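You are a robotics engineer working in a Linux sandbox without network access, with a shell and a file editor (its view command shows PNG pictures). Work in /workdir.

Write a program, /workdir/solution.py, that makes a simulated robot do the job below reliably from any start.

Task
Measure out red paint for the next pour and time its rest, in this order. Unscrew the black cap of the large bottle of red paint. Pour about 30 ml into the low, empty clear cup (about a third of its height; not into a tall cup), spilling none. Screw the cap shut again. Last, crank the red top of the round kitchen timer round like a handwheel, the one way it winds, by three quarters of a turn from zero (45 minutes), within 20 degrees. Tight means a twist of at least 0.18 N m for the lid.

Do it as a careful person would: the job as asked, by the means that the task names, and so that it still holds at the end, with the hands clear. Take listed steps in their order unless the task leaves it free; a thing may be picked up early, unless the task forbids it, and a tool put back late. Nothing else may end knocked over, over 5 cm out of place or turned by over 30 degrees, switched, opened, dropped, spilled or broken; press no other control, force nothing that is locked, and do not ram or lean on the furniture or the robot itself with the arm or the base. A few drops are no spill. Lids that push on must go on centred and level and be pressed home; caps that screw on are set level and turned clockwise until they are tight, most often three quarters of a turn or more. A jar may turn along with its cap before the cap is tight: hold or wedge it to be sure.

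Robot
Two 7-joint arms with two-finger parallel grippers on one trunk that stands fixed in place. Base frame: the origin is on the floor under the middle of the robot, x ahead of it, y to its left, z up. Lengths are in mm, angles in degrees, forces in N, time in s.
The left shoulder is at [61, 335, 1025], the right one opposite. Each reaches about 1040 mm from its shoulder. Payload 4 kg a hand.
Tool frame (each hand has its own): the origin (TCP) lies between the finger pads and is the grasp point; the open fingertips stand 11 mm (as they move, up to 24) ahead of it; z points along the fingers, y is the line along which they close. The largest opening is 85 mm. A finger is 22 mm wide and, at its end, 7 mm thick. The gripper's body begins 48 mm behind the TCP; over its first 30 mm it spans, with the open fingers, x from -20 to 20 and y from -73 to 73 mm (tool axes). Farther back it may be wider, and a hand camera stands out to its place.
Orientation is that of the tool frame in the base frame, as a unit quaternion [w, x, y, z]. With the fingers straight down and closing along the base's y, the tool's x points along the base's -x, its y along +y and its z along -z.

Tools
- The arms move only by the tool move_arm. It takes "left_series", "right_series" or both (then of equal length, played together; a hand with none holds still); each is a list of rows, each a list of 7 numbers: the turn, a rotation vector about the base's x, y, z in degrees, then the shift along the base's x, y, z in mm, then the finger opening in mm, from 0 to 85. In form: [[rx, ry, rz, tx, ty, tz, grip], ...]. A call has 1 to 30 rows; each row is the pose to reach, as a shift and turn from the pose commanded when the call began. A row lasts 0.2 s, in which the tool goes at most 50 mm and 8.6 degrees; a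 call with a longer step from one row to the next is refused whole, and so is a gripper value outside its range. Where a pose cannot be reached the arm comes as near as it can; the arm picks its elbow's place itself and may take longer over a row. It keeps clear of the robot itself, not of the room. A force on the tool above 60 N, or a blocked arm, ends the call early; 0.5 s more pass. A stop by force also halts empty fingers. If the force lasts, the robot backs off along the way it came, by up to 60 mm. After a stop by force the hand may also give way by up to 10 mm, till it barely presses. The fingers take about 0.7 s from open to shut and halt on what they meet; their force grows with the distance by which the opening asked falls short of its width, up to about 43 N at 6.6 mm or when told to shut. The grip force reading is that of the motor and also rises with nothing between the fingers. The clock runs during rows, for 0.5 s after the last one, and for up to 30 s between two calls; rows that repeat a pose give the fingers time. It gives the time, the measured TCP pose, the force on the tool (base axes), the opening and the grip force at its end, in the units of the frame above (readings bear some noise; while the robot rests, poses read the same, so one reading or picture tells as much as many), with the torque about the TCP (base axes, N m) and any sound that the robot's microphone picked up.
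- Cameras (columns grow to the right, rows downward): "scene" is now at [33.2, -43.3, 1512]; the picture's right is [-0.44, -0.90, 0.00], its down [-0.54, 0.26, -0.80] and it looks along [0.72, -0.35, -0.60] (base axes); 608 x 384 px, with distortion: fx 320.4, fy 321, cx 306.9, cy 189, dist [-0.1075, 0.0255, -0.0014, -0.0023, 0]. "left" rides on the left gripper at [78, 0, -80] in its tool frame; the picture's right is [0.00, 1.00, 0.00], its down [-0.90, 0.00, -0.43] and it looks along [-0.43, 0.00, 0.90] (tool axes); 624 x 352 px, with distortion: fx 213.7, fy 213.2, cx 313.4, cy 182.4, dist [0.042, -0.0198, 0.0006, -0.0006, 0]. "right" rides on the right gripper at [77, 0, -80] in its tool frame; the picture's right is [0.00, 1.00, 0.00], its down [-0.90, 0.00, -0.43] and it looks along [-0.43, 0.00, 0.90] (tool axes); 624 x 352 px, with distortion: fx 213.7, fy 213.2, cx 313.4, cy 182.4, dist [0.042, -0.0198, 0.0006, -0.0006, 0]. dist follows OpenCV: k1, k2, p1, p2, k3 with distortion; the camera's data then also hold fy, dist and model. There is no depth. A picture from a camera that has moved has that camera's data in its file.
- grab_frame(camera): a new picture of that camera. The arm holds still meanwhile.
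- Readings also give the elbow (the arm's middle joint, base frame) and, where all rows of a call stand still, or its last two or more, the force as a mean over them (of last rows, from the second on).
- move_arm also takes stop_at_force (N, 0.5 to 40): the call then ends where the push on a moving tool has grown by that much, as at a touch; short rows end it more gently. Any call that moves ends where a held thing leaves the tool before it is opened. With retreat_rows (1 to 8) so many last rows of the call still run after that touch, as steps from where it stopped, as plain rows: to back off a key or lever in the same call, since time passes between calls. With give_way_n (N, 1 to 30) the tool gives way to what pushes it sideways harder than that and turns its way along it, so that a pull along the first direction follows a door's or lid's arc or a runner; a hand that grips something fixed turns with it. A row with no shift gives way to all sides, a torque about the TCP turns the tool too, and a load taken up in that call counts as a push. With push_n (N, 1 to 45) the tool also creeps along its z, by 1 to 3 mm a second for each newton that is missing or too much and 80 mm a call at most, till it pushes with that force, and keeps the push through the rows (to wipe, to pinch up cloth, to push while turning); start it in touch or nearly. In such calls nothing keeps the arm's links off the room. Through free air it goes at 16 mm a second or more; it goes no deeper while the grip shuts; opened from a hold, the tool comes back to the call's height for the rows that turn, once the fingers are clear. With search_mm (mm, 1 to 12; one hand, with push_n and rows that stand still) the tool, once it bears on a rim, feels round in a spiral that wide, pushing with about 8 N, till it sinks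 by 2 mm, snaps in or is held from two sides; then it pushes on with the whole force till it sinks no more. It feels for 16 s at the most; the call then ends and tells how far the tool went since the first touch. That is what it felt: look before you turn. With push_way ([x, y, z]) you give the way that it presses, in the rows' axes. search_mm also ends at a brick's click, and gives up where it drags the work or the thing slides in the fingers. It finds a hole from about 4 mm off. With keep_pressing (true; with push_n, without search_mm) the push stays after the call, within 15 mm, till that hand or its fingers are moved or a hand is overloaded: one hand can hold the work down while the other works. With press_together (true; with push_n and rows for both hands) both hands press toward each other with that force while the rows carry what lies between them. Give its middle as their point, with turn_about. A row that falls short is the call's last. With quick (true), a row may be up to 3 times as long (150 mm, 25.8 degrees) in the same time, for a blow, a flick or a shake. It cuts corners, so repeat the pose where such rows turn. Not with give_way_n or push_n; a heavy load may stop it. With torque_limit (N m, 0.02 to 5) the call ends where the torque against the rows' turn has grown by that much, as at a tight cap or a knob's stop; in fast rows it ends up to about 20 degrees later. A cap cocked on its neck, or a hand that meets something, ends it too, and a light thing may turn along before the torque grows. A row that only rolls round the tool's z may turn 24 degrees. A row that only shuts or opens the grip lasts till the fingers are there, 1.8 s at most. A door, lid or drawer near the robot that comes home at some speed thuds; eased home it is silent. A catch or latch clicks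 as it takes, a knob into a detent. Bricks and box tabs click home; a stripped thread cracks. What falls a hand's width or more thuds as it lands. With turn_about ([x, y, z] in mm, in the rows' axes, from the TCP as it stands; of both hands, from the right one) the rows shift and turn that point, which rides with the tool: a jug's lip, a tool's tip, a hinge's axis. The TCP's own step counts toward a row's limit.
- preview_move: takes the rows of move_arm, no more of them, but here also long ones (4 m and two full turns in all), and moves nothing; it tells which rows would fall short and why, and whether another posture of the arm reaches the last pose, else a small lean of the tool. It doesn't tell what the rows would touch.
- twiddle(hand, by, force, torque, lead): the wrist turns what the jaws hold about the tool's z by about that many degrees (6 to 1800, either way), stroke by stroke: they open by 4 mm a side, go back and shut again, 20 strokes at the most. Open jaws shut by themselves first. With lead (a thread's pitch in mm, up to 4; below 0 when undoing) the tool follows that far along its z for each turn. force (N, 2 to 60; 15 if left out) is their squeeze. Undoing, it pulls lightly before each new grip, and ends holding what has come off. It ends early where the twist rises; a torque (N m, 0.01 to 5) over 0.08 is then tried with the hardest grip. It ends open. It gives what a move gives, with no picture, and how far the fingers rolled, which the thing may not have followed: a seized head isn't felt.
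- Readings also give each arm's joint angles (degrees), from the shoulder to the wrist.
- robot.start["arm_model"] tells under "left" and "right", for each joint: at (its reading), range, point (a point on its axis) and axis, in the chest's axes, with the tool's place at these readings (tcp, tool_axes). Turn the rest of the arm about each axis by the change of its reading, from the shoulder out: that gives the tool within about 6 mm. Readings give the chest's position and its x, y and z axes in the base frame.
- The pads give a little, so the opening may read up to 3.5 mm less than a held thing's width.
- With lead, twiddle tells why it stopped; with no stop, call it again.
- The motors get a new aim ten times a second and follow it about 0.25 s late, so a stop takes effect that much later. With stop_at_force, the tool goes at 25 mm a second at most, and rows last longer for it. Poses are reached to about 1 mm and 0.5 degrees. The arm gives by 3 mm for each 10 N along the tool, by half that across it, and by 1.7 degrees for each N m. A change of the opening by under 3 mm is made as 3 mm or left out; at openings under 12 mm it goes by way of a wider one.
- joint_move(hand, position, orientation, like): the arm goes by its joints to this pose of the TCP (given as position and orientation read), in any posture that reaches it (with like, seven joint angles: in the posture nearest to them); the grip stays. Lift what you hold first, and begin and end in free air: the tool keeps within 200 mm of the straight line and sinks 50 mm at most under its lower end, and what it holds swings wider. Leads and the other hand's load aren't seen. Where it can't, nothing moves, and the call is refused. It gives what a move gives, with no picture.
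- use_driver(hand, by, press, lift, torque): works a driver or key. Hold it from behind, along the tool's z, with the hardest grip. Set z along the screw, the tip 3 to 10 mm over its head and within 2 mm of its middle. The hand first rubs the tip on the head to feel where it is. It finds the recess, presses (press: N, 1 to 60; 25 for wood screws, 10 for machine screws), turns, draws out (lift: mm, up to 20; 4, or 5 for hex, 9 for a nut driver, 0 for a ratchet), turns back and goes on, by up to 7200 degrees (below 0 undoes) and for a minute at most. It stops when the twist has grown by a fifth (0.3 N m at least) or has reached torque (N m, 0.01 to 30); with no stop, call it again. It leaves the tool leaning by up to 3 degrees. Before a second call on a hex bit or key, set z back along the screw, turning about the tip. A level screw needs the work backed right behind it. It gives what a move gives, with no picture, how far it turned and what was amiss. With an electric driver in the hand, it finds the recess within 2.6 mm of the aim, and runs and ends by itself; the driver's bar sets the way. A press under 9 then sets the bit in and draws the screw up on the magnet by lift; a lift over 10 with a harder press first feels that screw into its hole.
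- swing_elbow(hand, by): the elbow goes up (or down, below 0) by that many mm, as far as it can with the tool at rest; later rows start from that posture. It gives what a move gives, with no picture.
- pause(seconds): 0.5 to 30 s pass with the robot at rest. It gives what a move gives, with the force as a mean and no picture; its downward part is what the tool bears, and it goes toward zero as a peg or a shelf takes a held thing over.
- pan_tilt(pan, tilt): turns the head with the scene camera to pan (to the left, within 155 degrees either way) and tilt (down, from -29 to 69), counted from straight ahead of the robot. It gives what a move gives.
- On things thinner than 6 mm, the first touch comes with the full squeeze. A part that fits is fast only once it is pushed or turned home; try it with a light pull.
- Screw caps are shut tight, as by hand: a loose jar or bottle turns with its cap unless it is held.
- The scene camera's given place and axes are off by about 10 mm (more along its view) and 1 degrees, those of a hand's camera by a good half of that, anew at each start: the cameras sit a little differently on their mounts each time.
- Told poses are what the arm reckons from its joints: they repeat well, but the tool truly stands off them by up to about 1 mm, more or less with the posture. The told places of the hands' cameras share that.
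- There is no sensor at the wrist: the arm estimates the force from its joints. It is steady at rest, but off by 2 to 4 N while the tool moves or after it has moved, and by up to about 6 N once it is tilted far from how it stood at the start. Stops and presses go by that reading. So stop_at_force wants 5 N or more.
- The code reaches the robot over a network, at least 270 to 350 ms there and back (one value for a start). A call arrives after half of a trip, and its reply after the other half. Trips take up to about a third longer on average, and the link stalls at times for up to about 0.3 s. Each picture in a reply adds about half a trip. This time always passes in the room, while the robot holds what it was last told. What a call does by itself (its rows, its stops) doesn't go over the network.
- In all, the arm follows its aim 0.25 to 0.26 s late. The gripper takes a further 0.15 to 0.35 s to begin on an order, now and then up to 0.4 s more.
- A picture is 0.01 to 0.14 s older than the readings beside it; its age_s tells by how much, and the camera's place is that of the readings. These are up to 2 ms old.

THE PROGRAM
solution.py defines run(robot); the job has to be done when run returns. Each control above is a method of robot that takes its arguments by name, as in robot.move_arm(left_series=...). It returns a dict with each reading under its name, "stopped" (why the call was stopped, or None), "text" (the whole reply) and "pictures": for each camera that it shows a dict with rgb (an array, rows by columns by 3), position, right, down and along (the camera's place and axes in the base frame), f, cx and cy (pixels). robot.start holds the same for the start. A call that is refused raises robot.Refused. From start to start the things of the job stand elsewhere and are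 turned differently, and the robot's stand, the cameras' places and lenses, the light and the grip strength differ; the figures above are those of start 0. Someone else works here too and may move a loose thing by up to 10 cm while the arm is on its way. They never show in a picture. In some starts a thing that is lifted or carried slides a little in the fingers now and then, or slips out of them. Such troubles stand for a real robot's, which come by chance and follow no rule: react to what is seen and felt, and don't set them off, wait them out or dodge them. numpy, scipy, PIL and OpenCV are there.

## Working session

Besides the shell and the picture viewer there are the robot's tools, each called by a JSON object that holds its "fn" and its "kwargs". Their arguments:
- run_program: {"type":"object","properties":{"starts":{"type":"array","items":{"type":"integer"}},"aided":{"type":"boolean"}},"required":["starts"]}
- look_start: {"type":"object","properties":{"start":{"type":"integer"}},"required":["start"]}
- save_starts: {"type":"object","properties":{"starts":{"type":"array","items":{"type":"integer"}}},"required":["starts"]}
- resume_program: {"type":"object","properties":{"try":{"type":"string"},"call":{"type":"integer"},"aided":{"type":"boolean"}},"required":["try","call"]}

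Start 0 reads:
time: 0.0
left_position: [438.2, 139.7, 1090.0]
left_orientation: [0.0, 0.0, 1.0, 0.0]
left_ft_force: [0.0, 0.0, 0.0]
left_torque: [0.0, 0.0, 0.0]
left_finger_gap: 85.2
left_gripper_force: 0.0
left_joint angles: [6.4, 17.5, -28.3, 79.8, 8.2, 84.8, 145.6]
left_elbow: [182.9, 321.9, 1427.0]
right_position: [389.3, -243.9, 1157.6]
right_orientation: [0.0, 0.0, 1.0, 0.0]
right_ft_force: [0.0, 0.0, 0.0]
right_torque: [0.0, 0.0, 0.0]
right_finger_gap: 85.2
right_gripper_force: 0.1
right_joint angles: [-46.8, 20.5, -88.0, 80.7, 20.7, 97.9, 141.9]
right_elbow: [148.0, -441.0, 1421.0]
chest position: [-0.2, -0.1, 1024.7]
chest axes: [[1.0, -0.0002, 0.0], [0.0002, 1.0, 0.0], [0.0, 0.0, 1.0]]
head pan, tilt: [-25.9, 36.7]
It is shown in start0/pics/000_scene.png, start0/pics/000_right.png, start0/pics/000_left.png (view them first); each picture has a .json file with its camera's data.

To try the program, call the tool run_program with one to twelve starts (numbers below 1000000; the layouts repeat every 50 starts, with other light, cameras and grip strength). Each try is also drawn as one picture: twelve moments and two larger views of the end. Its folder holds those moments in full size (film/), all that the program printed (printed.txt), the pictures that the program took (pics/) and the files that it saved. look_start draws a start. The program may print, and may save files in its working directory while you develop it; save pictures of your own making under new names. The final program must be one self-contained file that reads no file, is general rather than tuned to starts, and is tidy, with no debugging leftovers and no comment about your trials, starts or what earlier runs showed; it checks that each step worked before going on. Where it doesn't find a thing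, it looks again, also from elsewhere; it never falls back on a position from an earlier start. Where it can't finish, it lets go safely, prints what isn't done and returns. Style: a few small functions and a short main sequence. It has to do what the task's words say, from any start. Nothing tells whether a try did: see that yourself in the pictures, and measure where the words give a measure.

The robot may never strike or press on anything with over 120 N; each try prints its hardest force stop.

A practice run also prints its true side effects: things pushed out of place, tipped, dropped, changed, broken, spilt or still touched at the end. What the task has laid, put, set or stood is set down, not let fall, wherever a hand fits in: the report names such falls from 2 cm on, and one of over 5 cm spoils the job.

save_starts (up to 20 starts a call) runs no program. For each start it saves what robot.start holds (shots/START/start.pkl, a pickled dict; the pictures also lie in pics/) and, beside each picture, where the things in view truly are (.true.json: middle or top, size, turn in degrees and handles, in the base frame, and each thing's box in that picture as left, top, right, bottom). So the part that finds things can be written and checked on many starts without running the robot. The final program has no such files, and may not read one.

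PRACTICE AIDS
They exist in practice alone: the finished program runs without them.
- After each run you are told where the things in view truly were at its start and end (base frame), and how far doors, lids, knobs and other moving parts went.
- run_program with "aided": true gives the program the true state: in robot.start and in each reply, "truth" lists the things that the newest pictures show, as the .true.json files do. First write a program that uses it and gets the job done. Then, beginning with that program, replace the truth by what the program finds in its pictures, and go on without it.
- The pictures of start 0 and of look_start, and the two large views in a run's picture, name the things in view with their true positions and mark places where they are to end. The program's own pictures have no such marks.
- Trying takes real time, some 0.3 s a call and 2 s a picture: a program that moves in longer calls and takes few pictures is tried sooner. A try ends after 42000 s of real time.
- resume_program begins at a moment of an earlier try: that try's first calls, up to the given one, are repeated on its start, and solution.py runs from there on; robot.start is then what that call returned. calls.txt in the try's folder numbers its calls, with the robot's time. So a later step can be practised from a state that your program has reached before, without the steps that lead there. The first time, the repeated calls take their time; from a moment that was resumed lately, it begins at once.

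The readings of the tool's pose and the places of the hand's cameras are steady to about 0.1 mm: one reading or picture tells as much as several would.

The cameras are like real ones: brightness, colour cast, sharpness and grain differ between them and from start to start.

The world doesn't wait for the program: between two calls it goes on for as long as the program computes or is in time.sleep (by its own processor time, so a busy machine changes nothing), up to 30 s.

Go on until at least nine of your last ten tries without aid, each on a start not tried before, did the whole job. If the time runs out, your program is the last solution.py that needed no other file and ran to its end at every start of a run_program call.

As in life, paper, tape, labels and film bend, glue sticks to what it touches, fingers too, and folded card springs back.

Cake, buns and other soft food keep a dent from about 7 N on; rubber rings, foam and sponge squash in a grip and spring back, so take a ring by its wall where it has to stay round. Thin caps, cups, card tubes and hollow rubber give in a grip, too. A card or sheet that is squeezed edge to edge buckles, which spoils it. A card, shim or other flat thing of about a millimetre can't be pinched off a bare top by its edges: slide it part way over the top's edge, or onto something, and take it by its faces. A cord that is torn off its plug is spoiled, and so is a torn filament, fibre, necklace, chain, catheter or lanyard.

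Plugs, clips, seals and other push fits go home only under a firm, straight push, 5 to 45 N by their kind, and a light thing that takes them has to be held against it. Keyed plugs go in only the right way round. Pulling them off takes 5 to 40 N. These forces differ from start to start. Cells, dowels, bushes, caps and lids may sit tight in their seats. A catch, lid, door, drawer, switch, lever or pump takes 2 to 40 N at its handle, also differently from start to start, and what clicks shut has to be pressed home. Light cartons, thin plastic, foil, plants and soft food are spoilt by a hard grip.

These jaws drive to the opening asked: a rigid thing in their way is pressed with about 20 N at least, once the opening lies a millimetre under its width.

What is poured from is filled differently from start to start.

```bash
cd /workdir; ls -laR . | head -50; cat start0/pics/*.json; python3 -V; nproc; free -g
```

```text
.:
total 16
drwxr-xr-x  4 agent agent 4096 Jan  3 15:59 .
drwxr-xr-x 22 root  root  4096 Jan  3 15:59 ..
drwxr-xr-x  2 agent agent 4096 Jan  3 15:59 pics
drwxr-xr-x  3 agent agent 4096 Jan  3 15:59 start0

./pics:
total 8
drwxr-xr-x 2 agent agent 4096 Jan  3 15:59 .
drwxr-xr-x 4 agent agent 4096 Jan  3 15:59 ..

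./start0:
total 12
drwxr-xr-x 3 agent agent 4096 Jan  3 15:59 .
drwxr-xr-x 4 agent agent 4096 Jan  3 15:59 ..
drwxr-xr-x 2 agent agent 4096 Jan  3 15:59 pics

./start0/pics:
total 984
drwxr-xr-x 2 agent agent   4096 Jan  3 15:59 .
drwxr-xr-x 3 agent agent   4096 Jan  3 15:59 ..
-rw-r--r-- 1 agent agent    273 Jan  1  1970 000_left.json
-rw-r--r-- 1 agent agent 319391 Jan  1  1970 000_left.png
-rw-r--r-- 1 agent agent    273 Jan  1  1970 000_right.json
-rw-r--r-- 1 agent agent 304703 Jan  1  1970 000_right.png
-rw-r--r-- 1 agent agent    276 Jan  1  1970 000_scene.json
-rw-r--r-- 1 agent agent 359351 Jan  1  1970 000_scene.png
{"position": [361.4, 139.9, 1169.5], "right": [0.0007, 1.0, -0.0012], "down": [0.9027, -0.0001, 0.4303], "along": [0.4303, -0.0013, -0.9027], "f": 213.7, "cx": 313.4, "cy": 182.4, "fy": 213.2, "dist": [0.042, -0.0198, 0.0006, -0.0006, 0], "model": "radial", "age_s": 0.089}{"position": [312.9, -244.4, 1238.0], "right": [0.001, 1.0, -0.0005], "down": [0.9026, -0.0007, 0.4307], "along": [0.4307, -0.0008, -0.9026], "f": 213.7, "cx": 313.4, "cy": 182.4, "fy": 213.2, "dist": [0.042, -0.0198, 0.0006, -0.0006, 0], "model": "radial", "age_s": 0.091}{"position": [33.2, -43.3, 1512.0], "right": [-0.4372, -0.8994, 0.0], "down": [-0.5374, 0.2613, -0.8018], "along": [0.7211, -0.3506, -0.5976], "f": 320.4, "cx": 306.9, "cy": 189.0, "fy": 321.0, "dist": [-0.1075, 0.0255, -0.0014, -0.0023, 0], "model": "radial", "age_s": 0.113}Python 3.13.15
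2
               total        used        free      shared  buff/cache   available
Mem:               3           0           3           0           0           3
Swap:              0           0           0
```

View /workdir/start0/pics/000_scene.png

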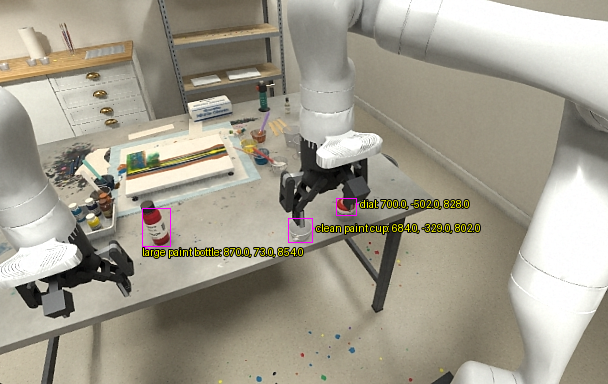

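View /workdir/start0/pics/000_right.png

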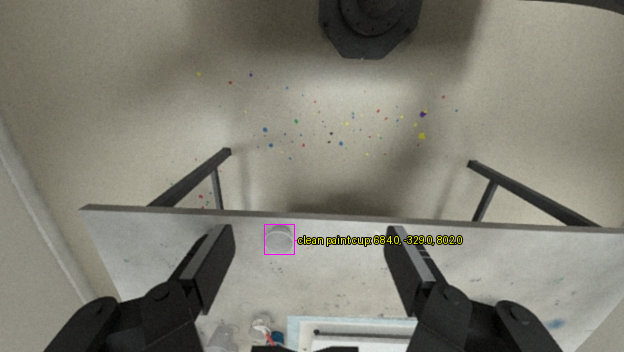

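View /workdir/start0/pics/000_left.png

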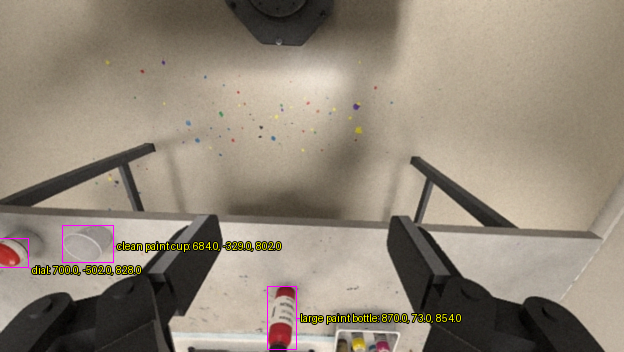

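{"fn": "save_starts", "kwargs": {"starts": [0,1,2,3,4,5,6,7,8,9,10,11,12,13,14,15,16,17,18,19]}}

```text
shots/0: start.pkl, pics/000_scene.true.json, pics/000_right.true.json, pics/000_left.true.json
shots/1: start.pkl, pics/000_scene.true.json, pics/000_right.true.json, pics/000_left.true.json
shots/2: start.pkl, pics/000_scene.true.json, pics/000_right.true.json, pics/000_left.true.json
shots/3: start.pkl, pics/000_scene.true.json, pics/000_right.true.json, pics/000_left.true.json
shots/4: start.pkl, pics/000_scene.true.json, pics/000_right.true.json, pics/000_left.true.json
shots/5: start.pkl, pics/000_scene.true.json, pics/000_right.true.json, pics/000_left.true.json
shots/6: start.pkl, pics/000_scene.true.json, pics/000_right.true.json, pics/000_left.true.json
shots/7: start.pkl, pics/000_scene.true.json, pics/000_right.true.json, pics/000_left.true.json
shots/8: start.pkl, pics/000_scene.true.json, pics/000_right.true.json, pics/000_left.true.json
shots/9: start.pkl, pics/000_scene.true.json, pics/000_right.true.json, pics/000_left.true.json
shots/10: start.pkl, pics/000_scene.true.json, pics/000_right.true.json, pics/000_left.true.json
shots/11: start.pkl, pics/000_scene.true.json, pics/000_right.true.json, pics/000_left.true.json
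shots/12: start.pkl, pics/000_scene.true.json, pics/000_right.true.json, pics/000_left.true.json
shots/13: start.pkl, pics/000_scene.true.json, pics/000_right.true.json, pics/000_left.true.json
shots/14: start.pkl, pics/000_scene.true.json, pics/000_right.true.json, pics/000_left.true.json
shots/15: start.pkl, pics/000_scene.true.json, pics/000_right.true.json, pics/000_left.true.json
shots/16: start.pkl, pics/000_scene.true.json, pics/000_right.true.json, pics/000_left.true.json
shots/17: start.pkl, pics/000_scene.true.json, pics/000_right.true.json, pics/000_left.true.json
shots/18: start.pkl, pics/000_scene.true.json, pics/000_right.true.json, pics/000_left.true.json
shots/19: start.pkl, pics/000_scene.true.json, pics/000_right.true.json, pics/000_left.true.json
```

{"fn": "look_start", "kwargs": {"start": 1}}

```text
time: 0.0
left_position: [373.2, 268.8, 1157.9]
left_orientation: [0.001, 0.0, 1.0, 0.0]
left_ft_force: [0.0, 0.0, 0.0]
left_torque: [0.0, 0.0, 0.0]
left_finger_gap: 85.2
left_gripper_force: 0.0
left_joint angles: [127.0, -36.7, 63.4, 86.8, 34.2, 108.1, 123.0]
left_elbow: [216.2, 522.0, 1366.0]
right_position: [370.2, -66.8, 1137.1]
right_orientation: [0.0, 0.0, 1.0, 0.0]
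right_ft_force: [0.0, 0.0, 0.0]
right_torque: [0.0, 0.0, 0.0]
right_finger_gap: 85.2
right_gripper_force: 0.0
right_joint angles: [38.7, 12.8, -1.9, 75.2, 0.4, 92.0, 139.4]
right_elbow: [136.1, -275.9, 1435.2]
chest position: [-0.0, -0.1, 1024.9]
chest axes: [[1.0, -0.0001, 0.0], [0.0001, 1.0, 0.0], [0.0, 0.0, 1.0]]
head pan, tilt: [-9.8, 31.6]
pictures: runs/002_start1/pics/000_scene.png, runs/002_start1/pics/000_right.png, runs/002_start1/pics/000_left.png
```

{"fn": "save_starts", "kwargs": {"starts": [20,21,22,23,24,25,26,27,28,29]}}

```text
shots/20: start.pkl, pics/000_scene.true.json, pics/000_right.true.json, pics/000_left.true.json
shots/21: start.pkl, pics/000_scene.true.json, pics/000_right.true.json, pics/000_left.true.json
shots/22: start.pkl, pics/000_scene.true.json, pics/000_right.true.json, pics/000_left.true.json
shots/23: start.pkl, pics/000_scene.true.json, pics/000_right.true.json, pics/000_left.true.json
shots/24: start.pkl, pics/000_scene.true.json, pics/000_right.true.json, pics/000_left.true.json
shots/25: start.pkl, pics/000_scene.true.json, pics/000_right.true.json, pics/000_left.true.json
shots/26: start.pkl, pics/000_scene.true.json, pics/000_right.true.json, pics/000_left.true.json
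shots/27: start.pkl, pics/000_scene.true.json, pics/000_right.true.json, pics/000_left.true.json
shots/28: start.pkl, pics/000_scene.true.json, pics/000_right.true.json, pics/000_left.true.json
shots/29: start.pkl, pics/000_scene.true.json, pics/000_right.true.json, pics/000_left.true.json
```

```bash
cd /workdir; cat shots/0/pics/000_scene.true.json; echo; cat shots/1/pics/000_scene.true.json; echo; python3 -c "
import pickle
d=pickle.load(open('shots/0/start.pkl','rb'))
for k,v in d.items():
    if k=='pictures':
        for c,p in v.items(): print(c,{a:(b if a!='rgb' else b.shape) for a,b in p.items()})
    else: print(k,repr(v))
"; pip list 2>/dev/null
```

```text
{"time_s": 0.0, "things": [{"name": "large paint bottle", "centre": [870.0, 73.0, 854.0], "size": [51.0, 51.0, 148.0], "yaw": -131.0, "tilt": 0, "foot_top_z": [780.0, 928.0], "box": [142, 208, 170, 246]}, {"name": "clean paint cup", "centre": [684.0, -329.0, 802.0], "size": [71.0, 69.0, 44.0], "yaw": -29.0, "tilt": 0, "foot_top_z": [780.0, 824.0], "box": [288, 218, 312, 242]}, {"name": "dial", "centre": [700.0, -502.0, 828.0], "moves": "turns", "axis": [0.0, 0.0, -1.0], "pivot": [700.0, -502.0, 819.0], "now": 0.0, "shut_open": [0.0, 355.0], "box": [336, 198, 356, 215]}]}
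{"time_s": 0.0, "things": [{"name": "large paint bottle", "centre": [833.0, 279.0, 854.0], "size": [51.0, 51.0, 148.0], "yaw": -167.0, "tilt": 0, "foot_top_z": [780.0, 928.0], "box": [176, 228, 198, 261]}, {"name": "clean paint cup", "centre": [720.0, 4.0, 802.0], "size": [71.0, 69.0, 44.0], "yaw": 22.0, "tilt": 0, "foot_top_z": [780.0, 824.0], "box": [255, 255, 275, 277]}, {"name": "dial", "centre": [796.0, -336.0, 828.0], "moves": "turns", "axis": [0.0, 0.0, -1.0], "pivot": [796.0, -336.0, 819.0], "now": 0.0, "shut_open": [0.0, 355.0], "box": [348, 230, 366, 244]}]}
stopped None
text 'time: 0.0\nleft_position: [438.2, 139.7, 1090.0]\nleft_orientation: [0.0, 0.0, 1.0, 0.0]\nleft_ft_force: [0.0, 0.0, 0.0]\nleft_torque: [0.0, 0.0, 0.0]\nleft_finger_gap: 85.2\nleft_gripper_force: 0.0\nleft_joint angles: [6.4, 17.5, -28.3, 79.8, 8.2, 84.8, 145.6]\nleft_elbow: [182.9, 321.9, 1427.0]\nright_position: [389.3, -243.9, 1157.6]\nright_orientation: [0.0, 0.0, 1.0, 0.0]\nright_ft_force: [0.0, 0.0, 0.0]\nright_torque: [0.0, 0.0, 0.0]\nright_finger_gap: 85.2\nright_gripper_force: 0.1\nright_joint angles: [-46.8, 20.5, -88.0, 80.7, 20.7, 97.9, 141.9]\nright_elbow: [148.0, -441.0, 1421.0]\nchest position: [-0.2, -0.1, 1024.7]\nchest axes: [[1.0, -0.0002, 0.0], [0.0002, 1.0, 0.0], [0.0, 0.0, 1.0]]\nhead pan, tilt: [-25.9, 36.7]'
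time 0.0
left_position [438.2, 139.7, 1090.0]
left_orientation [0.0, 0.0, 1.0, 0.0]
left_ft_force [0.0, 0.0, 0.0]
left_torque [0.0, 0.0, 0.0]
left_finger_gap 85.2
left_gripper_force 0.0
left_joint angles [6.4, 17.5, -28.3, 79.8, 8.2, 84.8, 145.6]
left_elbow [182.9, 321.9, 1427.0]
right_position [389.3, -243.9, 1157.6]
right_orientation [0.0, 0.0, 1.0, 0.0]
right_ft_force [0.0, 0.0, 0.0]
right_torque [0.0, 0.0, 0.0]
right_finger_gap 85.2
right_gripper_force 0.1
right_joint angles [-46.8, 20.5, -88.0, 80.7, 20.7, 97.9, 141.9]
right_elbow [148.0, -441.0, 1421.0]
chest position [-0.2, -0.1, 1024.7]
chest axes [[1.0, -0.0002, 0.0], [0.0002, 1.0, 0.0], [0.0, 0.0, 1.0]]
head pan, tilt [-25.9, 36.7]
scene {'position': array([  33.2,  -43.3, 1512. ]), 'right': array([-0.4372, -0.8994,  0.    ]), 'down': array([-0.5374,  0.2613, -0.8018]), 'along': array([ 0.7211, -0.3506, -0.5976]), 'f': 320.4, 'cx': 306.9, 'cy': 189.0, 'fy': 321.0, 'dist': array([-0.1075,  0.0255, -0.0014, -0.0023,  0.    ]), 'model': 'radial', 'age_s': 0.113, 'rgb': (384, 608, 3)}
right {'position': array([ 312.9, -244.4, 1238. ]), 'right': array([ 1.e-03,  1.e+00, -5.e-04]), 'down': array([ 9.026e-01, -7.000e-04,  4.307e-01]), 'along': array([ 4.307e-01, -8.000e-04, -9.026e-01]), 'f': 213.7, 'cx': 313.4, 'cy': 182.4, 'fy': 213.2, 'dist': array([ 0.042 , -0.0198,  0.0006, -0.0006,  0.    ]), 'model': 'radial', 'age_s': 0.091, 'rgb': (352, 624, 3)}
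left {'position': array([ 361.4,  139.9, 1169.5]), 'right': array([ 7.0e-04,  1.0e+00, -1.2e-03]), 'down': array([ 9.027e-01, -1.000e-04,  4.303e-01]), 'along': array([ 0.4303, -0.0013, -0.9027]), 'f': 213.7, 'cx': 313.4, 'cy': 182.4, 'fy': 213.2, 'dist': array([ 0.042 , -0.0198,  0.0006, -0.0006,  0.    ]), 'model': 'radial', 'age_s': 0.089, 'rgb': (352, 624, 3)}
arm_model {'left': {'at': [6.43, 17.47, -28.32, 79.76, 8.23, 84.8, 145.63], 'range': [[-175.0, 175.0], [-126.0, 126.0], [-175.0, 175.0], [2.0, 145.0], [-175.0, 175.0], [-117.0, 117.0], [-175.0, 175.0]], 'point': [[60.0, 330.0, -128.4], [60.6, 335.3, 0.0], [124.1, 334.6, 200.7], [183.4, 322.3, 402.3], [351.2, 199.8, 384.3], [438.2, 140.1, 374.7], [438.1, 139.9, 207.3]], 'axis': [[0.0, 0.0, -1.0], [0.112, 0.9937, 0.0], [0.2984, -0.0336, 0.9539], [0.5482, 0.8241, -0.1424], [0.8219, -0.5624, -0.0905], [0.5647, 0.8253, 0.0001], [0.0002, -0.0001, -1.0]], 'slides': [False, False, False, False, False, False, False], 'tcp': [438.1, 139.9, 65.2], 'tool_axes': [[-1.0, 0.0001, -0.0002], [0.0001, 1.0, -0.0001], [0.0002, -0.0001, -1.0]]}, 'right': {'at': [-46.78, 20.5, -88.02, 80.74, 20.67, 97.94, 141.88], 'range': [[-175.0, 175.0], [-126.0, 126.0], [-175.0, 175.0], [2.0, 145.0], [-175.0, 175.0], [-117.0, 117.0], [-175.0, 175.0]], 'point': [[60.0, -330.0, -128.4], [56.1, -333.7, 0.0], [101.9, -391.7, 197.1], [148.4, -440.9, 396.4], [306.9, -309.0, 427.5], [389.3, -244.2, 442.2], [389.3, -243.9, 274.7]], 'axis': [[0.0, 0.0, 1.0], [0.7288, 0.6847, 0.0], [-0.2398, 0.2552, -0.9367], [-0.6159, 0.7059, 0.3499], [-0.7793, -0.6111, -0.1387], [-0.6171, 0.7869, 0.0003], [-0.0003, -0.0006, 1.0]], 'slides': [False, False, False, False, False, False, False], 'tcp': [389.3, -243.8, 132.7], 'tool_axes': [[-1.0, 0.0003, -0.0003], [0.0003, 1.0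, 0.0006], [0.0003, 0.0006, -1.0]]}}
```

View /workdir/runs/002_start1/pics/000_scene.png

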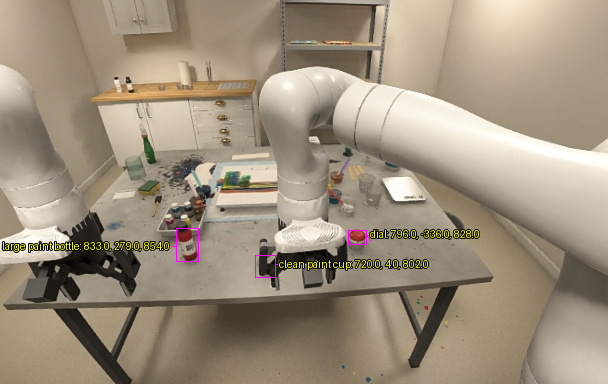

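```bash
cd /workdir; cat > tab.py <<'E'
import json,glob,pickle
for s in range(30):
    th={}
    for c in ['scene','left','right']:
        for t in json.load(open(f'shots/{s}/pics/000_{c}.true.json'))['things']:
            th[t['name']]=t
    d=pickle.load(open(f'shots/{s}/start.pkl','rb'))
    print(s,d['left_position'],d['right_position'],d['head pan, tilt'],' | '.join(f"{n[:7]} {t['centre']} {t.get('size','')} {t.get('yaw','')}" for n,t in sorted(th.items())))
E
python3 tab.py; python3 -c "
from PIL import Image
for k in range(3):
    im=Image.new('RGB',(608*3,384*3))
    for i in range(9):
        im.paste(Image.open(f'shots/{k*9+i}/pics/000_scene.png'),(608*(i%3),384*(i//3)))
    im.save(f'/tmp/m{k}.png')
"
```

```text
0 [438.2, 139.7, 1090.0] [389.3, -243.9, 1157.6] [-25.9, 36.7] clean p [684.0, -329.0, 802.0] [71.0, 69.0, 44.0] -29.0 | dial [700.0, -502.0, 828.0]   | large p [870.0, 73.0, 854.0] [51.0, 51.0, 148.0] -131.0
1 [373.2, 268.8, 1157.9] [370.2, -66.8, 1137.1] [-9.8, 31.6] clean p [720.0, 4.0, 802.0] [71.0, 69.0, 44.0] 22.0 | dial [796.0, -336.0, 828.0]   | large p [833.0, 279.0, 854.0] [51.0, 51.0, 148.0] -167.0
2 [410.4, 207.8, 1083.7] [439.7, -136.3, 1128.0] [0.2, 37.7] clean p [793.0, 48.0, 802.0] [71.0, 69.0, 44.0] -71.0 | dial [874.0, -216.0, 828.0]   | large p [787.0, 146.0, 854.0] [51.0, 51.0, 148.0] 43.0 | lid [787.0, 146.0, 921.0] [36.0, 36.0, 21.0] 43.0
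3 [540.4, 55.3, 1065.0] [457.8, -293.0, 1084.0] [-31.5, 42.7] clean p [747.0, -153.0, 802.0] [71.0, 69.0, 44.0] 98.0 | dial [780.0, -439.0, 828.0]   | large p [833.0, -159.0, 854.0] [51.0, 51.0, 148.0] 3.0 | lid [833.0, -159.0, 921.0] [36.0, 36.0, 21.0] 3.0
4 [393.4, 237.5, 1163.0] [449.4, -96.9, 1097.3] [7.7, 53.5] clean p [712.0, -47.0, 802.0] [71.0, 69.0, 44.0] -66.0 | dial [851.0, -211.0, 828.0]   | large p [785.0, 298.0, 854.0] [51.0, 51.0, 148.0] 133.0
5 [439.4, 321.2, 1091.3] [447.3, -108.4, 1103.2] [10.4, 46.7] clean p [918.0, -35.0, 802.0] [71.0, 69.0, 44.0] 51.0 | dial [802.0, -258.0, 828.0]   | large p [904.0, 416.0, 854.0] [51.0, 51.0, 148.0] -49.0
6 [443.1, 124.3, 1109.5] [477.6, -259.2, 1065.3] [-16.3, 41.7] clean p [800.0, -67.0, 802.0] [71.0, 69.0, 44.0] -53.0 | dial [665.0, -268.0, 828.0]   | kitchen [665.0, -268.0, 797.0] [62.0, 62.0, 34.0] -134.0 | large p [809.0, 35.0, 854.0] [51.0, 51.0, 148.0] -171.0 | lid [809.0, 35.0, 921.0] [36.0, 36.0, 21.0] -171.0
7 [389.1, 245.5, 1153.9] [436.4, -144.2, 1107.0] [3.2, 31.9] clean p [767.0, 74.0, 802.0] [71.0, 69.0, 44.0] -167.0 | dial [812.0, -353.0, 828.0]   | large p [778.0, 213.0, 854.0] [51.0, 51.0, 148.0] 73.0
8 [446.1, 112.6, 1064.1] [449.4, -306.0, 1106.4] [1.0, 38.3] clean p [908.0, -303.0, 802.0] [71.0, 69.0, 44.0] 75.0 | dial [785.0, -389.0, 828.0]   | large p [743.0, 2.0, 854.0] [51.0, 51.0, 148.0] 102.0 | lid [743.0, 2.0, 921.0] [36.0, 36.0, 21.0] 102.0
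9 [414.0, 200.6, 1120.5] [411.1, -206.0, 1112.0] [-0.2, 48.6] clean p [856.0, -84.0, 802.0] [71.0, 69.0, 44.0] -129.0 | dial [681.0, -504.0, 828.0]   | large p [836.0, 182.0, 854.0] [51.0, 51.0, 148.0] -148.0
10 [259.0, 613.9, 1144.7] [452.0, -84.7, 1072.9] [1.6, 42.1] clean p [635.0, -138.0, 802.0] [71.0, 69.0, 44.0] 47.0 | dial [810.0, -117.0, 828.0]   | large p [773.0, 333.0, 854.0] [51.0, 51.0, 148.0] 110.0
11 [465.7, 280.4, 1071.3] [442.4, -122.6, 1068.3] [3.9, 51.5] clean p [882.0, -133.0, 802.0] [71.0, 69.0, 44.0] 108.0 | dial [809.0, 50.0, 828.0]   | large p [793.0, 133.0, 854.0] [51.0, 51.0, 148.0] -14.0 | lid [793.0, 133.0, 921.0] [36.0, 36.0, 21.0] -14.0
12 [422.8, 183.4, 1077.2] [358.0, -115.3, 1146.2] [15.1, 36.5] clean p [813.0, -9.0, 802.0] [71.0, 69.0, 44.0] 152.0 | dial [824.0, -157.0, 828.0]   | large p [630.0, 83.0, 854.0] [51.0, 51.0, 148.0] 38.0 | lid [630.0, 83.0, 921.0] [36.0, 36.0, 21.0] 38.0
13 [446.3, 310.2, 1098.7] [449.8, -96.1, 1072.8] [2.6, 39.0] clean p [772.0, 103.0, 802.0] [71.0, 69.0, 44.0] 6.0 | dial [862.0, -23.0, 828.0]   | large p [708.0, 282.0, 854.0] [51.0, 51.0, 148.0] -24.0 | lid [708.0, 282.0, 921.0] [36.0, 36.0, 21.0] -24.0
14 [443.2, 313.7, 1083.6] [433.6, -153.8, 1098.9] [-3.4, 42.0] clean p [867.0, 35.0, 802.0] [71.0, 69.0, 44.0] -62.0 | dial [675.0, -106.0, 828.0]   | kitchen [675.0, -106.0, 797.0] [62.0, 62.0, 34.0] 75.0 | large p [728.0, 216.0, 854.0] [51.0, 51.0, 148.0] -20.0 | lid [728.0, 216.0, 921.0] [36.0, 36.0, 21.0] -20.0
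15 [320.3, 562.9, 1059.4] [425.8, -173.8, 1095.6] [-2.9, 44.8] clean p [770.0, -163.0, 802.0] [71.0, 69.0, 44.0] 24.0 | dial [713.0, -407.0, 828.0]   | large p [633.0, 154.0, 854.0] [51.0, 51.0, 148.0] -47.0 | lid [633.0, 154.0, 921.0] [36.0, 36.0, 21.0] -47.0
16 [497.0, 382.1, 1072.1] [375.4, -26.0, 1144.4] [17.5, 42.4] clean p [746.0, 145.0, 802.0] [71.0, 69.0, 44.0] -4.0 | dial [884.0, -232.0, 828.0]   | large p [697.0, 323.0, 854.0] [51.0, 51.0, 148.0] -49.0 | lid [697.0, 323.0, 921.0] [36.0, 36.0, 21.0] -49.0
17 [394.8, 235.8, 1144.1] [452.3, -79.3, 1065.5] [12.1, 45.9] clean p [751.0, -12.0, 802.0] [71.0, 69.0, 44.0] 74.0 | dial [892.0, -174.0, 828.0]   | large p [774.0, 307.0, 854.0] [51.0, 51.0, 148.0] 84.0 | lid [774.0, 307.0, 921.0] [36.0, 36.0, 21.0] 84.0
18 [483.8, 387.2, 1083.0] [439.5, -134.8, 1087.5] [-2.9, 50.2] clean p [870.0, -200.0, 802.0] [71.0, 69.0, 44.0] 5.0 | dial [689.0, 26.0, 828.0]   | kitchen [689.0, 26.0, 797.0] [62.0, 62.0, 34.0] -98.0 | large p [675.0, 293.0, 854.0] [51.0, 51.0, 148.0] -156.0 | lid [675.0, 293.0, 921.0] [36.0, 36.0, 21.0] -156.0
19 [427.4, 170.0, 1099.5] [395.6, -235.3, 1167.8] [4.3, 38.3] clean p [685.0, -334.0, 802.0] [71.0, 69.0, 44.0] -15.0 | dial [882.0, -308.0, 828.0]   | large p [721.0, 109.0, 854.0] [51.0, 51.0, 148.0] 31.0 | lid [721.0, 109.0, 921.0] [36.0, 36.0, 21.0] 31.0
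20 [417.5, 193.0, 1076.9] [434.3, -150.6, 1144.7] [-18.2, 52.7] clean p [817.0, 23.0, 802.0] [71.0, 69.0, 44.0] -143.0 | dial [680.0, -417.0, 828.0]   | large p [857.0, 133.0, 854.0] [51.0, 51.0, 148.0] 146.0
21 [435.1, 146.2, 1130.8] [418.2, -190.9, 1070.7] [3.2, 40.9] clean p [904.0, 114.0, 802.0] [71.0, 69.0, 44.0] 96.0 | dial [879.0, -320.0, 828.0]   | large p [806.0, -79.0, 854.0] [51.0, 51.0, 148.0] -144.0 | lid [806.0, -79.0, 921.0] [36.0, 36.0, 21.0] -144.0
22 [220.5, 635.7, 1081.0] [375.7, -17.1, 1089.2] [20.2, 50.2] clean p [653.0, 77.0, 802.0] [71.0, 69.0, 44.0] 56.0 | dial [884.0, -164.0, 828.0]   | large p [713.0, 481.0, 854.0] [51.0, 51.0, 148.0] -50.0
23 [448.1, 103.4, 1073.2] [476.1, -262.8, 1079.0] [-2.2, 39.2] clean p [916.0, -9.0, 802.0] [71.0, 69.0, 44.0] -16.0 | dial [778.0, -370.0, 828.0]   | kitchen [778.0, -370.0, 797.0] [62.0, 62.0, 34.0] -162.0 | large p [711.0, -19.0, 854.0] [51.0, 51.0, 148.0] 101.0 | lid [711.0, -19.0, 921.0] [36.0, 36.0, 21.0] 101.0
24 [426.0, 171.9, 1151.8] [391.1, -241.9, 1128.9] [-11.2, 35.6] clean p [740.0, 150.0, 802.0] [71.0, 69.0, 44.0] 98.0 | dial [697.0, -354.0, 828.0]   | large p [853.0, -10.0, 854.0] [51.0, 51.0, 148.0] 102.0
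25 [426.3, 173.0, 1150.2] [436.4, -144.6, 1061.3] [-10.0, 35.7] clean p [882.0, -265.0, 802.0] [71.0, 69.0, 44.0] -44.0 | dial [694.0, -228.0, 828.0]   | kitchen [694.0, -228.0, 797.0] [62.0, 62.0, 34.0] -103.0 | large p [878.0, 180.0, 854.0] [51.0, 51.0, 148.0] -139.0
26 [428.9, 165.7, 1139.0] [459.1, -291.4, 1078.9] [11.9, 51.9] clean p [832.0, 92.0, 802.0] [71.0, 69.0, 44.0] 17.0 | dial [699.0, -269.0, 828.0]   | kitchen [699.0, -269.0, 797.0] [62.0, 62.0, 34.0] 2.0 | large p [633.0, -23.0, 854.0] [51.0, 51.0, 148.0] 80.0 | lid [633.0, -23.0, 921.0] [36.0, 36.0, 21.0] 80.0
27 [441.4, 128.5, 1100.5] [427.8, -168.7, 1088.8] [-19.5, 54.2] clean p [798.0, -22.0, 802.0] [71.0, 69.0, 44.0] 62.0 | dial [749.0, -437.0, 828.0]   | large p [783.0, 90.0, 854.0] [51.0, 51.0, 148.0] -69.0 | lid [783.0, 90.0, 921.0] [36.0, 36.0, 21.0] -69.0
28 [406.1, 216.3, 1155.2] [358.4, -113.4, 1155.7] [4.2, 40.0] clean p [673.0, -19.0, 802.0] [71.0, 69.0, 44.0] -167.0 | dial [720.0, -463.0, 828.0]   | large p [756.0, 263.0, 854.0] [51.0, 51.0, 148.0] 33.0 | lid [756.0, 263.0, 921.0] [36.0, 36.0, 21.0] 33.0
29 [425.1, 176.8, 1118.7] [416.0, -195.9, 1105.4] [-3.8, 30.5] clean p [799.0, -37.0, 802.0] [71.0, 69.0, 44.0] 20.0 | dial [706.0, -442.0, 828.0]   | large p [864.0, 176.0, 854.0] [51.0, 51.0, 148.0] 165.0
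```

View /tmp/m0.png

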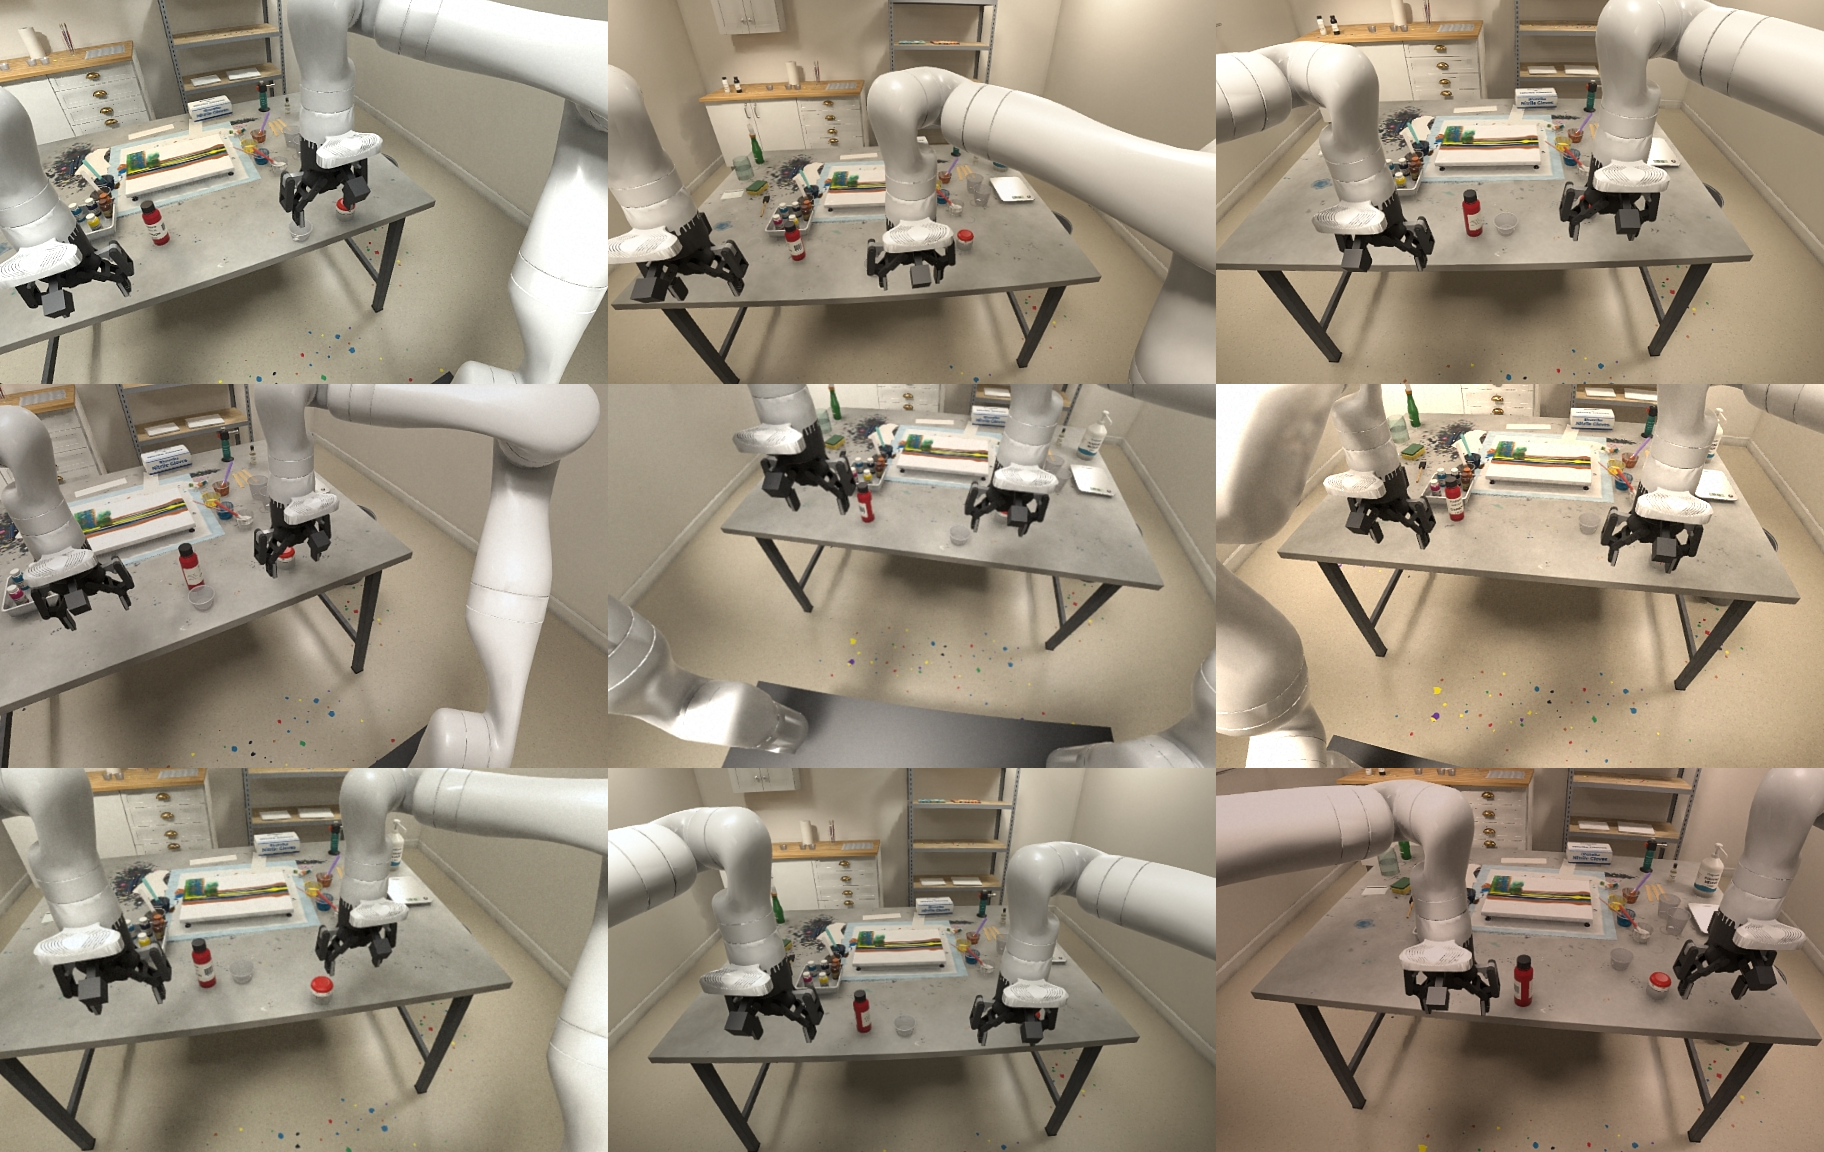

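```bash
mkdir -p /workdir/dev; cd /workdir; cat > dev/base.py <<'E'
import numpy as np, cv2, pickle, time
from scipy.spatial.transform import Rotation as Rot
np.set_printoptions(precision=1, suppress=True, linewidth=160)
def pose(r,h):
    w,x,y,z=r[h+'_orientation']
    return np.array(r[h+'_position'],float), Rot.from_quat([x,y,z,w]).as_matrix()
def quat(R):
    x,y,z,w=Rot.from_matrix(R).as_quat(); return [float(w),float(x),float(y),float(z)]
def frame(z,x):
    z=np.array(z,float); z/=np.linalg.norm(z); x=np.array(x,float); x-=z*(x@z); x/=np.linalg.norm(x)
    return np.column_stack([x,np.cross(z,x),z])
def brief(r,h):
    return f"t={r['time']} {h} p={r[h+'_position']} q={r[h+'_orientation']} F={r[h+'_ft_force']} T={r[h+'_torque']} gap={r[h+'_finger_gap']} gf={r[h+'_gripper_force']} J={r[h+'_joint angles']} stop={r['stopped']}"
class B:
    def __init__(s,robot):
        s.robot=robot; s.r=robot.start; s.grip={'left':85,'right':85}
    def call(s,name,**k):
        r=getattr(s.robot,name)(**k)
        if 'left_position' in r: s.r=r
        return r
    def go(s,h,p,R=None,grip=None,step=45,turn=8,**k):
        p0,R0=pose(s.r,h)
        if R is None: R=R0
        if grip is not None: s.grip[h]=grip
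        d=np.array(p,float)-p0; rv=np.degrees(Rot.from_matrix(R@R0.T).as_rotvec())
        n=max(1,int(np.ceil(max(np.linalg.norm(d)/step,np.linalg.norm(rv)/turn))))
        if n>30:
            s.go(h,p0+d/2,Rot.from_rotvec(np.radians(rv/2)).as_matrix()@R0,step=step,turn=turn,**k); return s.go(h,p,R,step=step,turn=turn,**k)
        rows=[[*(rv*i/n).tolist(),*(d*i/n).tolist(),s.grip[h]] for i in range(1,n+1)]
        return s.call('move_arm',**{h+'_series':rows},**k)
    def jm(s,h,p,R,**k):
        return s.call('joint_move',hand=h,position=[float(v) for v in p],orientation=quat(R),**k)
def truth(r):
    return {t['name']:t for t in r.get('truth',[])}
E
cat > dev/e1.py <<'E'
def run(robot):
    b=B(robot); print(robot.start.get('truth'))
    B0=np.array([870,73,780.]); C=np.array([684,-329,780.]); T=np.array([700,-502,780.])
    D=frame([0,0,-1],[-1,0,0])
    r=b.go('right',[700,-502,950],D); print(r['text']); print(r.keys(), list(r['pictures']))
    r=b.go('right',[700,-502,870],D); 
    r=b.call('grab_frame',camera='right'); print(r['text']); print(r.keys(), list(r['pictures']))
    r=b.go('right',[684,-329,880],D); r=b.call('grab_frame',camera='right')
    r=b.go('right',[684,-329,1050],D)
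    S=frame([1,-.5,-.15],[0,0,1])
    r=b.jm('left',[700,160,950],S); print(r['text'])
    r=b.go('left',B0+[0,0,70]-S[:,2]*90,S); print(brief(r,'left'))
    r=b.call('grab_frame',camera='left')
    r=b.call('grab_frame',camera='scene'); print(r.get('truth'))
    r=b.call('preview_move',left_series=[[0,0,0,400,0,0,85]]); print(r['text'])
E
cat dev/base.py dev/e1.py > solution.py
```

```text
(no output)
```

{"fn": "run_program", "kwargs": {"starts": [0], "aided": true}}

```text
start 0: the program ran to its end; ended at 23 s after 11 calls; force stops 0; side effects: none; picture: runs/004_start0/film.png
truly, at the start (base frame, mm): large paint bottle middle [870.0, 73.0, 854.0], turned -131.0 degrees; clean paint cup middle [684.0, -329.0, 802.0], turned -29.0 degrees; dial middle [700.0, -502.0, 828.0], turned to 0.0 degrees (shut 0.0, open 355.0)
truly, at the end (base frame, mm): large paint bottle middle [870.0, 73.0, 854.0], turned -131.0 degrees; clean paint cup middle [684.0, -329.0, 802.0], turned -29.0 degrees; dial middle [700.0, -502.0, 828.0], turned to 0.0 degrees (shut 0.0, open 355.0); lid middle [870.0, 73.0, 921.0], turned -131.0 degrees; lid middle [1004.0, 265.0, 850.0], turned -78.0 degrees; small paint bottle middle [1004.0, 265.0, 820.0], turned -78.0 degrees; lid middle [1067.0, 227.0, 850.0], turned -23.0 degrees; small paint bottle middle [1067.0, 227.0, 820.0], turned -23.0 degrees; kitchen timer middle [700.0, -502.0, 797.0], turned 20.0 degrees; lid middle [1014.0, 329.0, 850.0], turned -118.0 degrees; small paint bottle middle [1014.0, 329.0, 820.0], turned -118.0 degrees; paint caddy middle [1047.0, 286.0, 800.0], turned -93.0 degrees; lid middle [1102.0, 226.0, 850.0], turned -123.0 degrees; small paint bottle middle [1102.0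, 226.0, 820.0], turned -123.0 degrees; lid middle [1096.0, 273.0, 850.0], turned -73.0 degrees; small paint bottle middle [1096.0, 273.0, 820.0], turned -73.0 degrees
truly, parts that move: dial turns from 0 (shut) to 355 (open) degrees: 0 at the start, 0 to 0 on the way, 0 at the end
4.5, 73.8, -38.5, 99.3, 20.8, -56.8, 30.7] stop=None
[{'name': 'large paint bottle', 'centre': [870.0, 73.0, 854.0], 'size': [51.0, 51.0, 148.0], 'yaw': -131.0, 'tilt': 0, 'foot_top_z': [780.0, 928.0]}, {'name': 'clean paint cup', 'centre': [684.0, -329.0, 802.0], 'size': [71.0, 69.0, 44.0], 'yaw': -29.0, 'tilt': 0, 'foot_top_z': [780.0, 824.0]}, {'name': 'dial', 'centre': [700.0, -502.0, 828.0], 'moves': 'turns', 'axis': [0.0, 0.0, -1.0], 'pivot': [700.0, -502.0, 819.0], 'now': 0.0, 'shut_open': [0.0, 355.0]}, {'name': 'lid', 'centre': [870.0, 73.0, 921.0], 'size': [36.0, 36.0, 21.0], 'yaw': -131.0, 'tilt': 0, 'foot_top_z': [910.0, 931.0]}, {'name': 'lid', 'centre': [1004.0, 265.0, 850.0], 'size': [26.0, 26.0, 9.0], 'yaw': -78.0, 'tilt': 0, 'foot_top_z': [846.0, 855.0]}, {'name': 'small paint bottle', 'centre': [1004.0, 265.0, 820.0], 'size': [34.0, 34.0, 64.0], 'yaw': -78.0, 'tilt': 0, 'foot_top_z': [788.0, 852.0]}, {'name': 'lid', 'centre': [1067.0, 227.0, 850.0], 'size': [26.0, 26.0, 9.0], 'yaw': -23.0, 'tilt': 0, 'foot_top_z': [846.0, 855.0]}, {'name': 'small paint bottle', 'centre': [1067.0, 227.0, 820.0], 'size': [34.0, 34.0, 64.0], 'yaw': -23.0, 'tilt': 0, 'foot_top_z': [788.0, 852.0]}, {'name': 'kitchen timer', 'centre': [700.0, -502.0, 797.0], 'size': [62.0, 62.0, 34.0], 'yaw': 20.0, 'tilt': 0, 'foot_top_z': [780.0, 814.0]}, {'name': 'lid', 'centre': [1014.0, 329.0, 850.0], 'size': [26.0, 26.0, 9.0], 'yaw': -118.0, 'tilt': 0, 'foot_top_z': [846.0, 855.0]}, {'name': 'small paint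 bottle', 'centre': [1014.0, 329.0, 820.0], 'size': [34.0, 34.0, 64.0], 'yaw': -118.0, 'tilt': 0, 'foot_top_z': [788.0, 852.0]}, {'name': 'paint caddy', 'centre': [1047.0, 286.0, 800.0], 'size': [162.0, 164.0, 41.0], 'yaw': -93.0, 'tilt': 0, 'foot_top_z': [780.0, 821.0]}, {'name': 'lid', 'centre': [1102.0, 226.0, 850.0], 'size': [26.0, 26.0, 9.0], 'yaw': -123.0, 'tilt': 0, 'foot_top_z': [846.0, 855.0]}, {'name': 'small paint bottle', 'centre': [1102.0, 226.0, 820.0], 'size': [34.0, 34.0, 64.0], 'yaw': -123.0, 'tilt': 0, 'foot_top_z': [788.0, 852.0]}, {'name': 'lid', 'centre': [1096.0, 273.0, 850.0], 'size': [26.0, 26.0, 9.0], 'yaw': -73.0, 'tilt': 0, 'foot_top_z': [846.0, 855.0]}, {'name': 'small paint bottle', 'centre': [1096.0, 273.0, 820.0], 'size': [34.0, 34.0, 64.0], 'yaw': -73.0, 'tilt': 0, 'foot_top_z': [788.0, 852.0]}]
left hand would fall short: row 1 (row 1: the arm is stretched; short by 136.0 mm and 0.0 degrees; no clear posture reaches the last pose from here)
```

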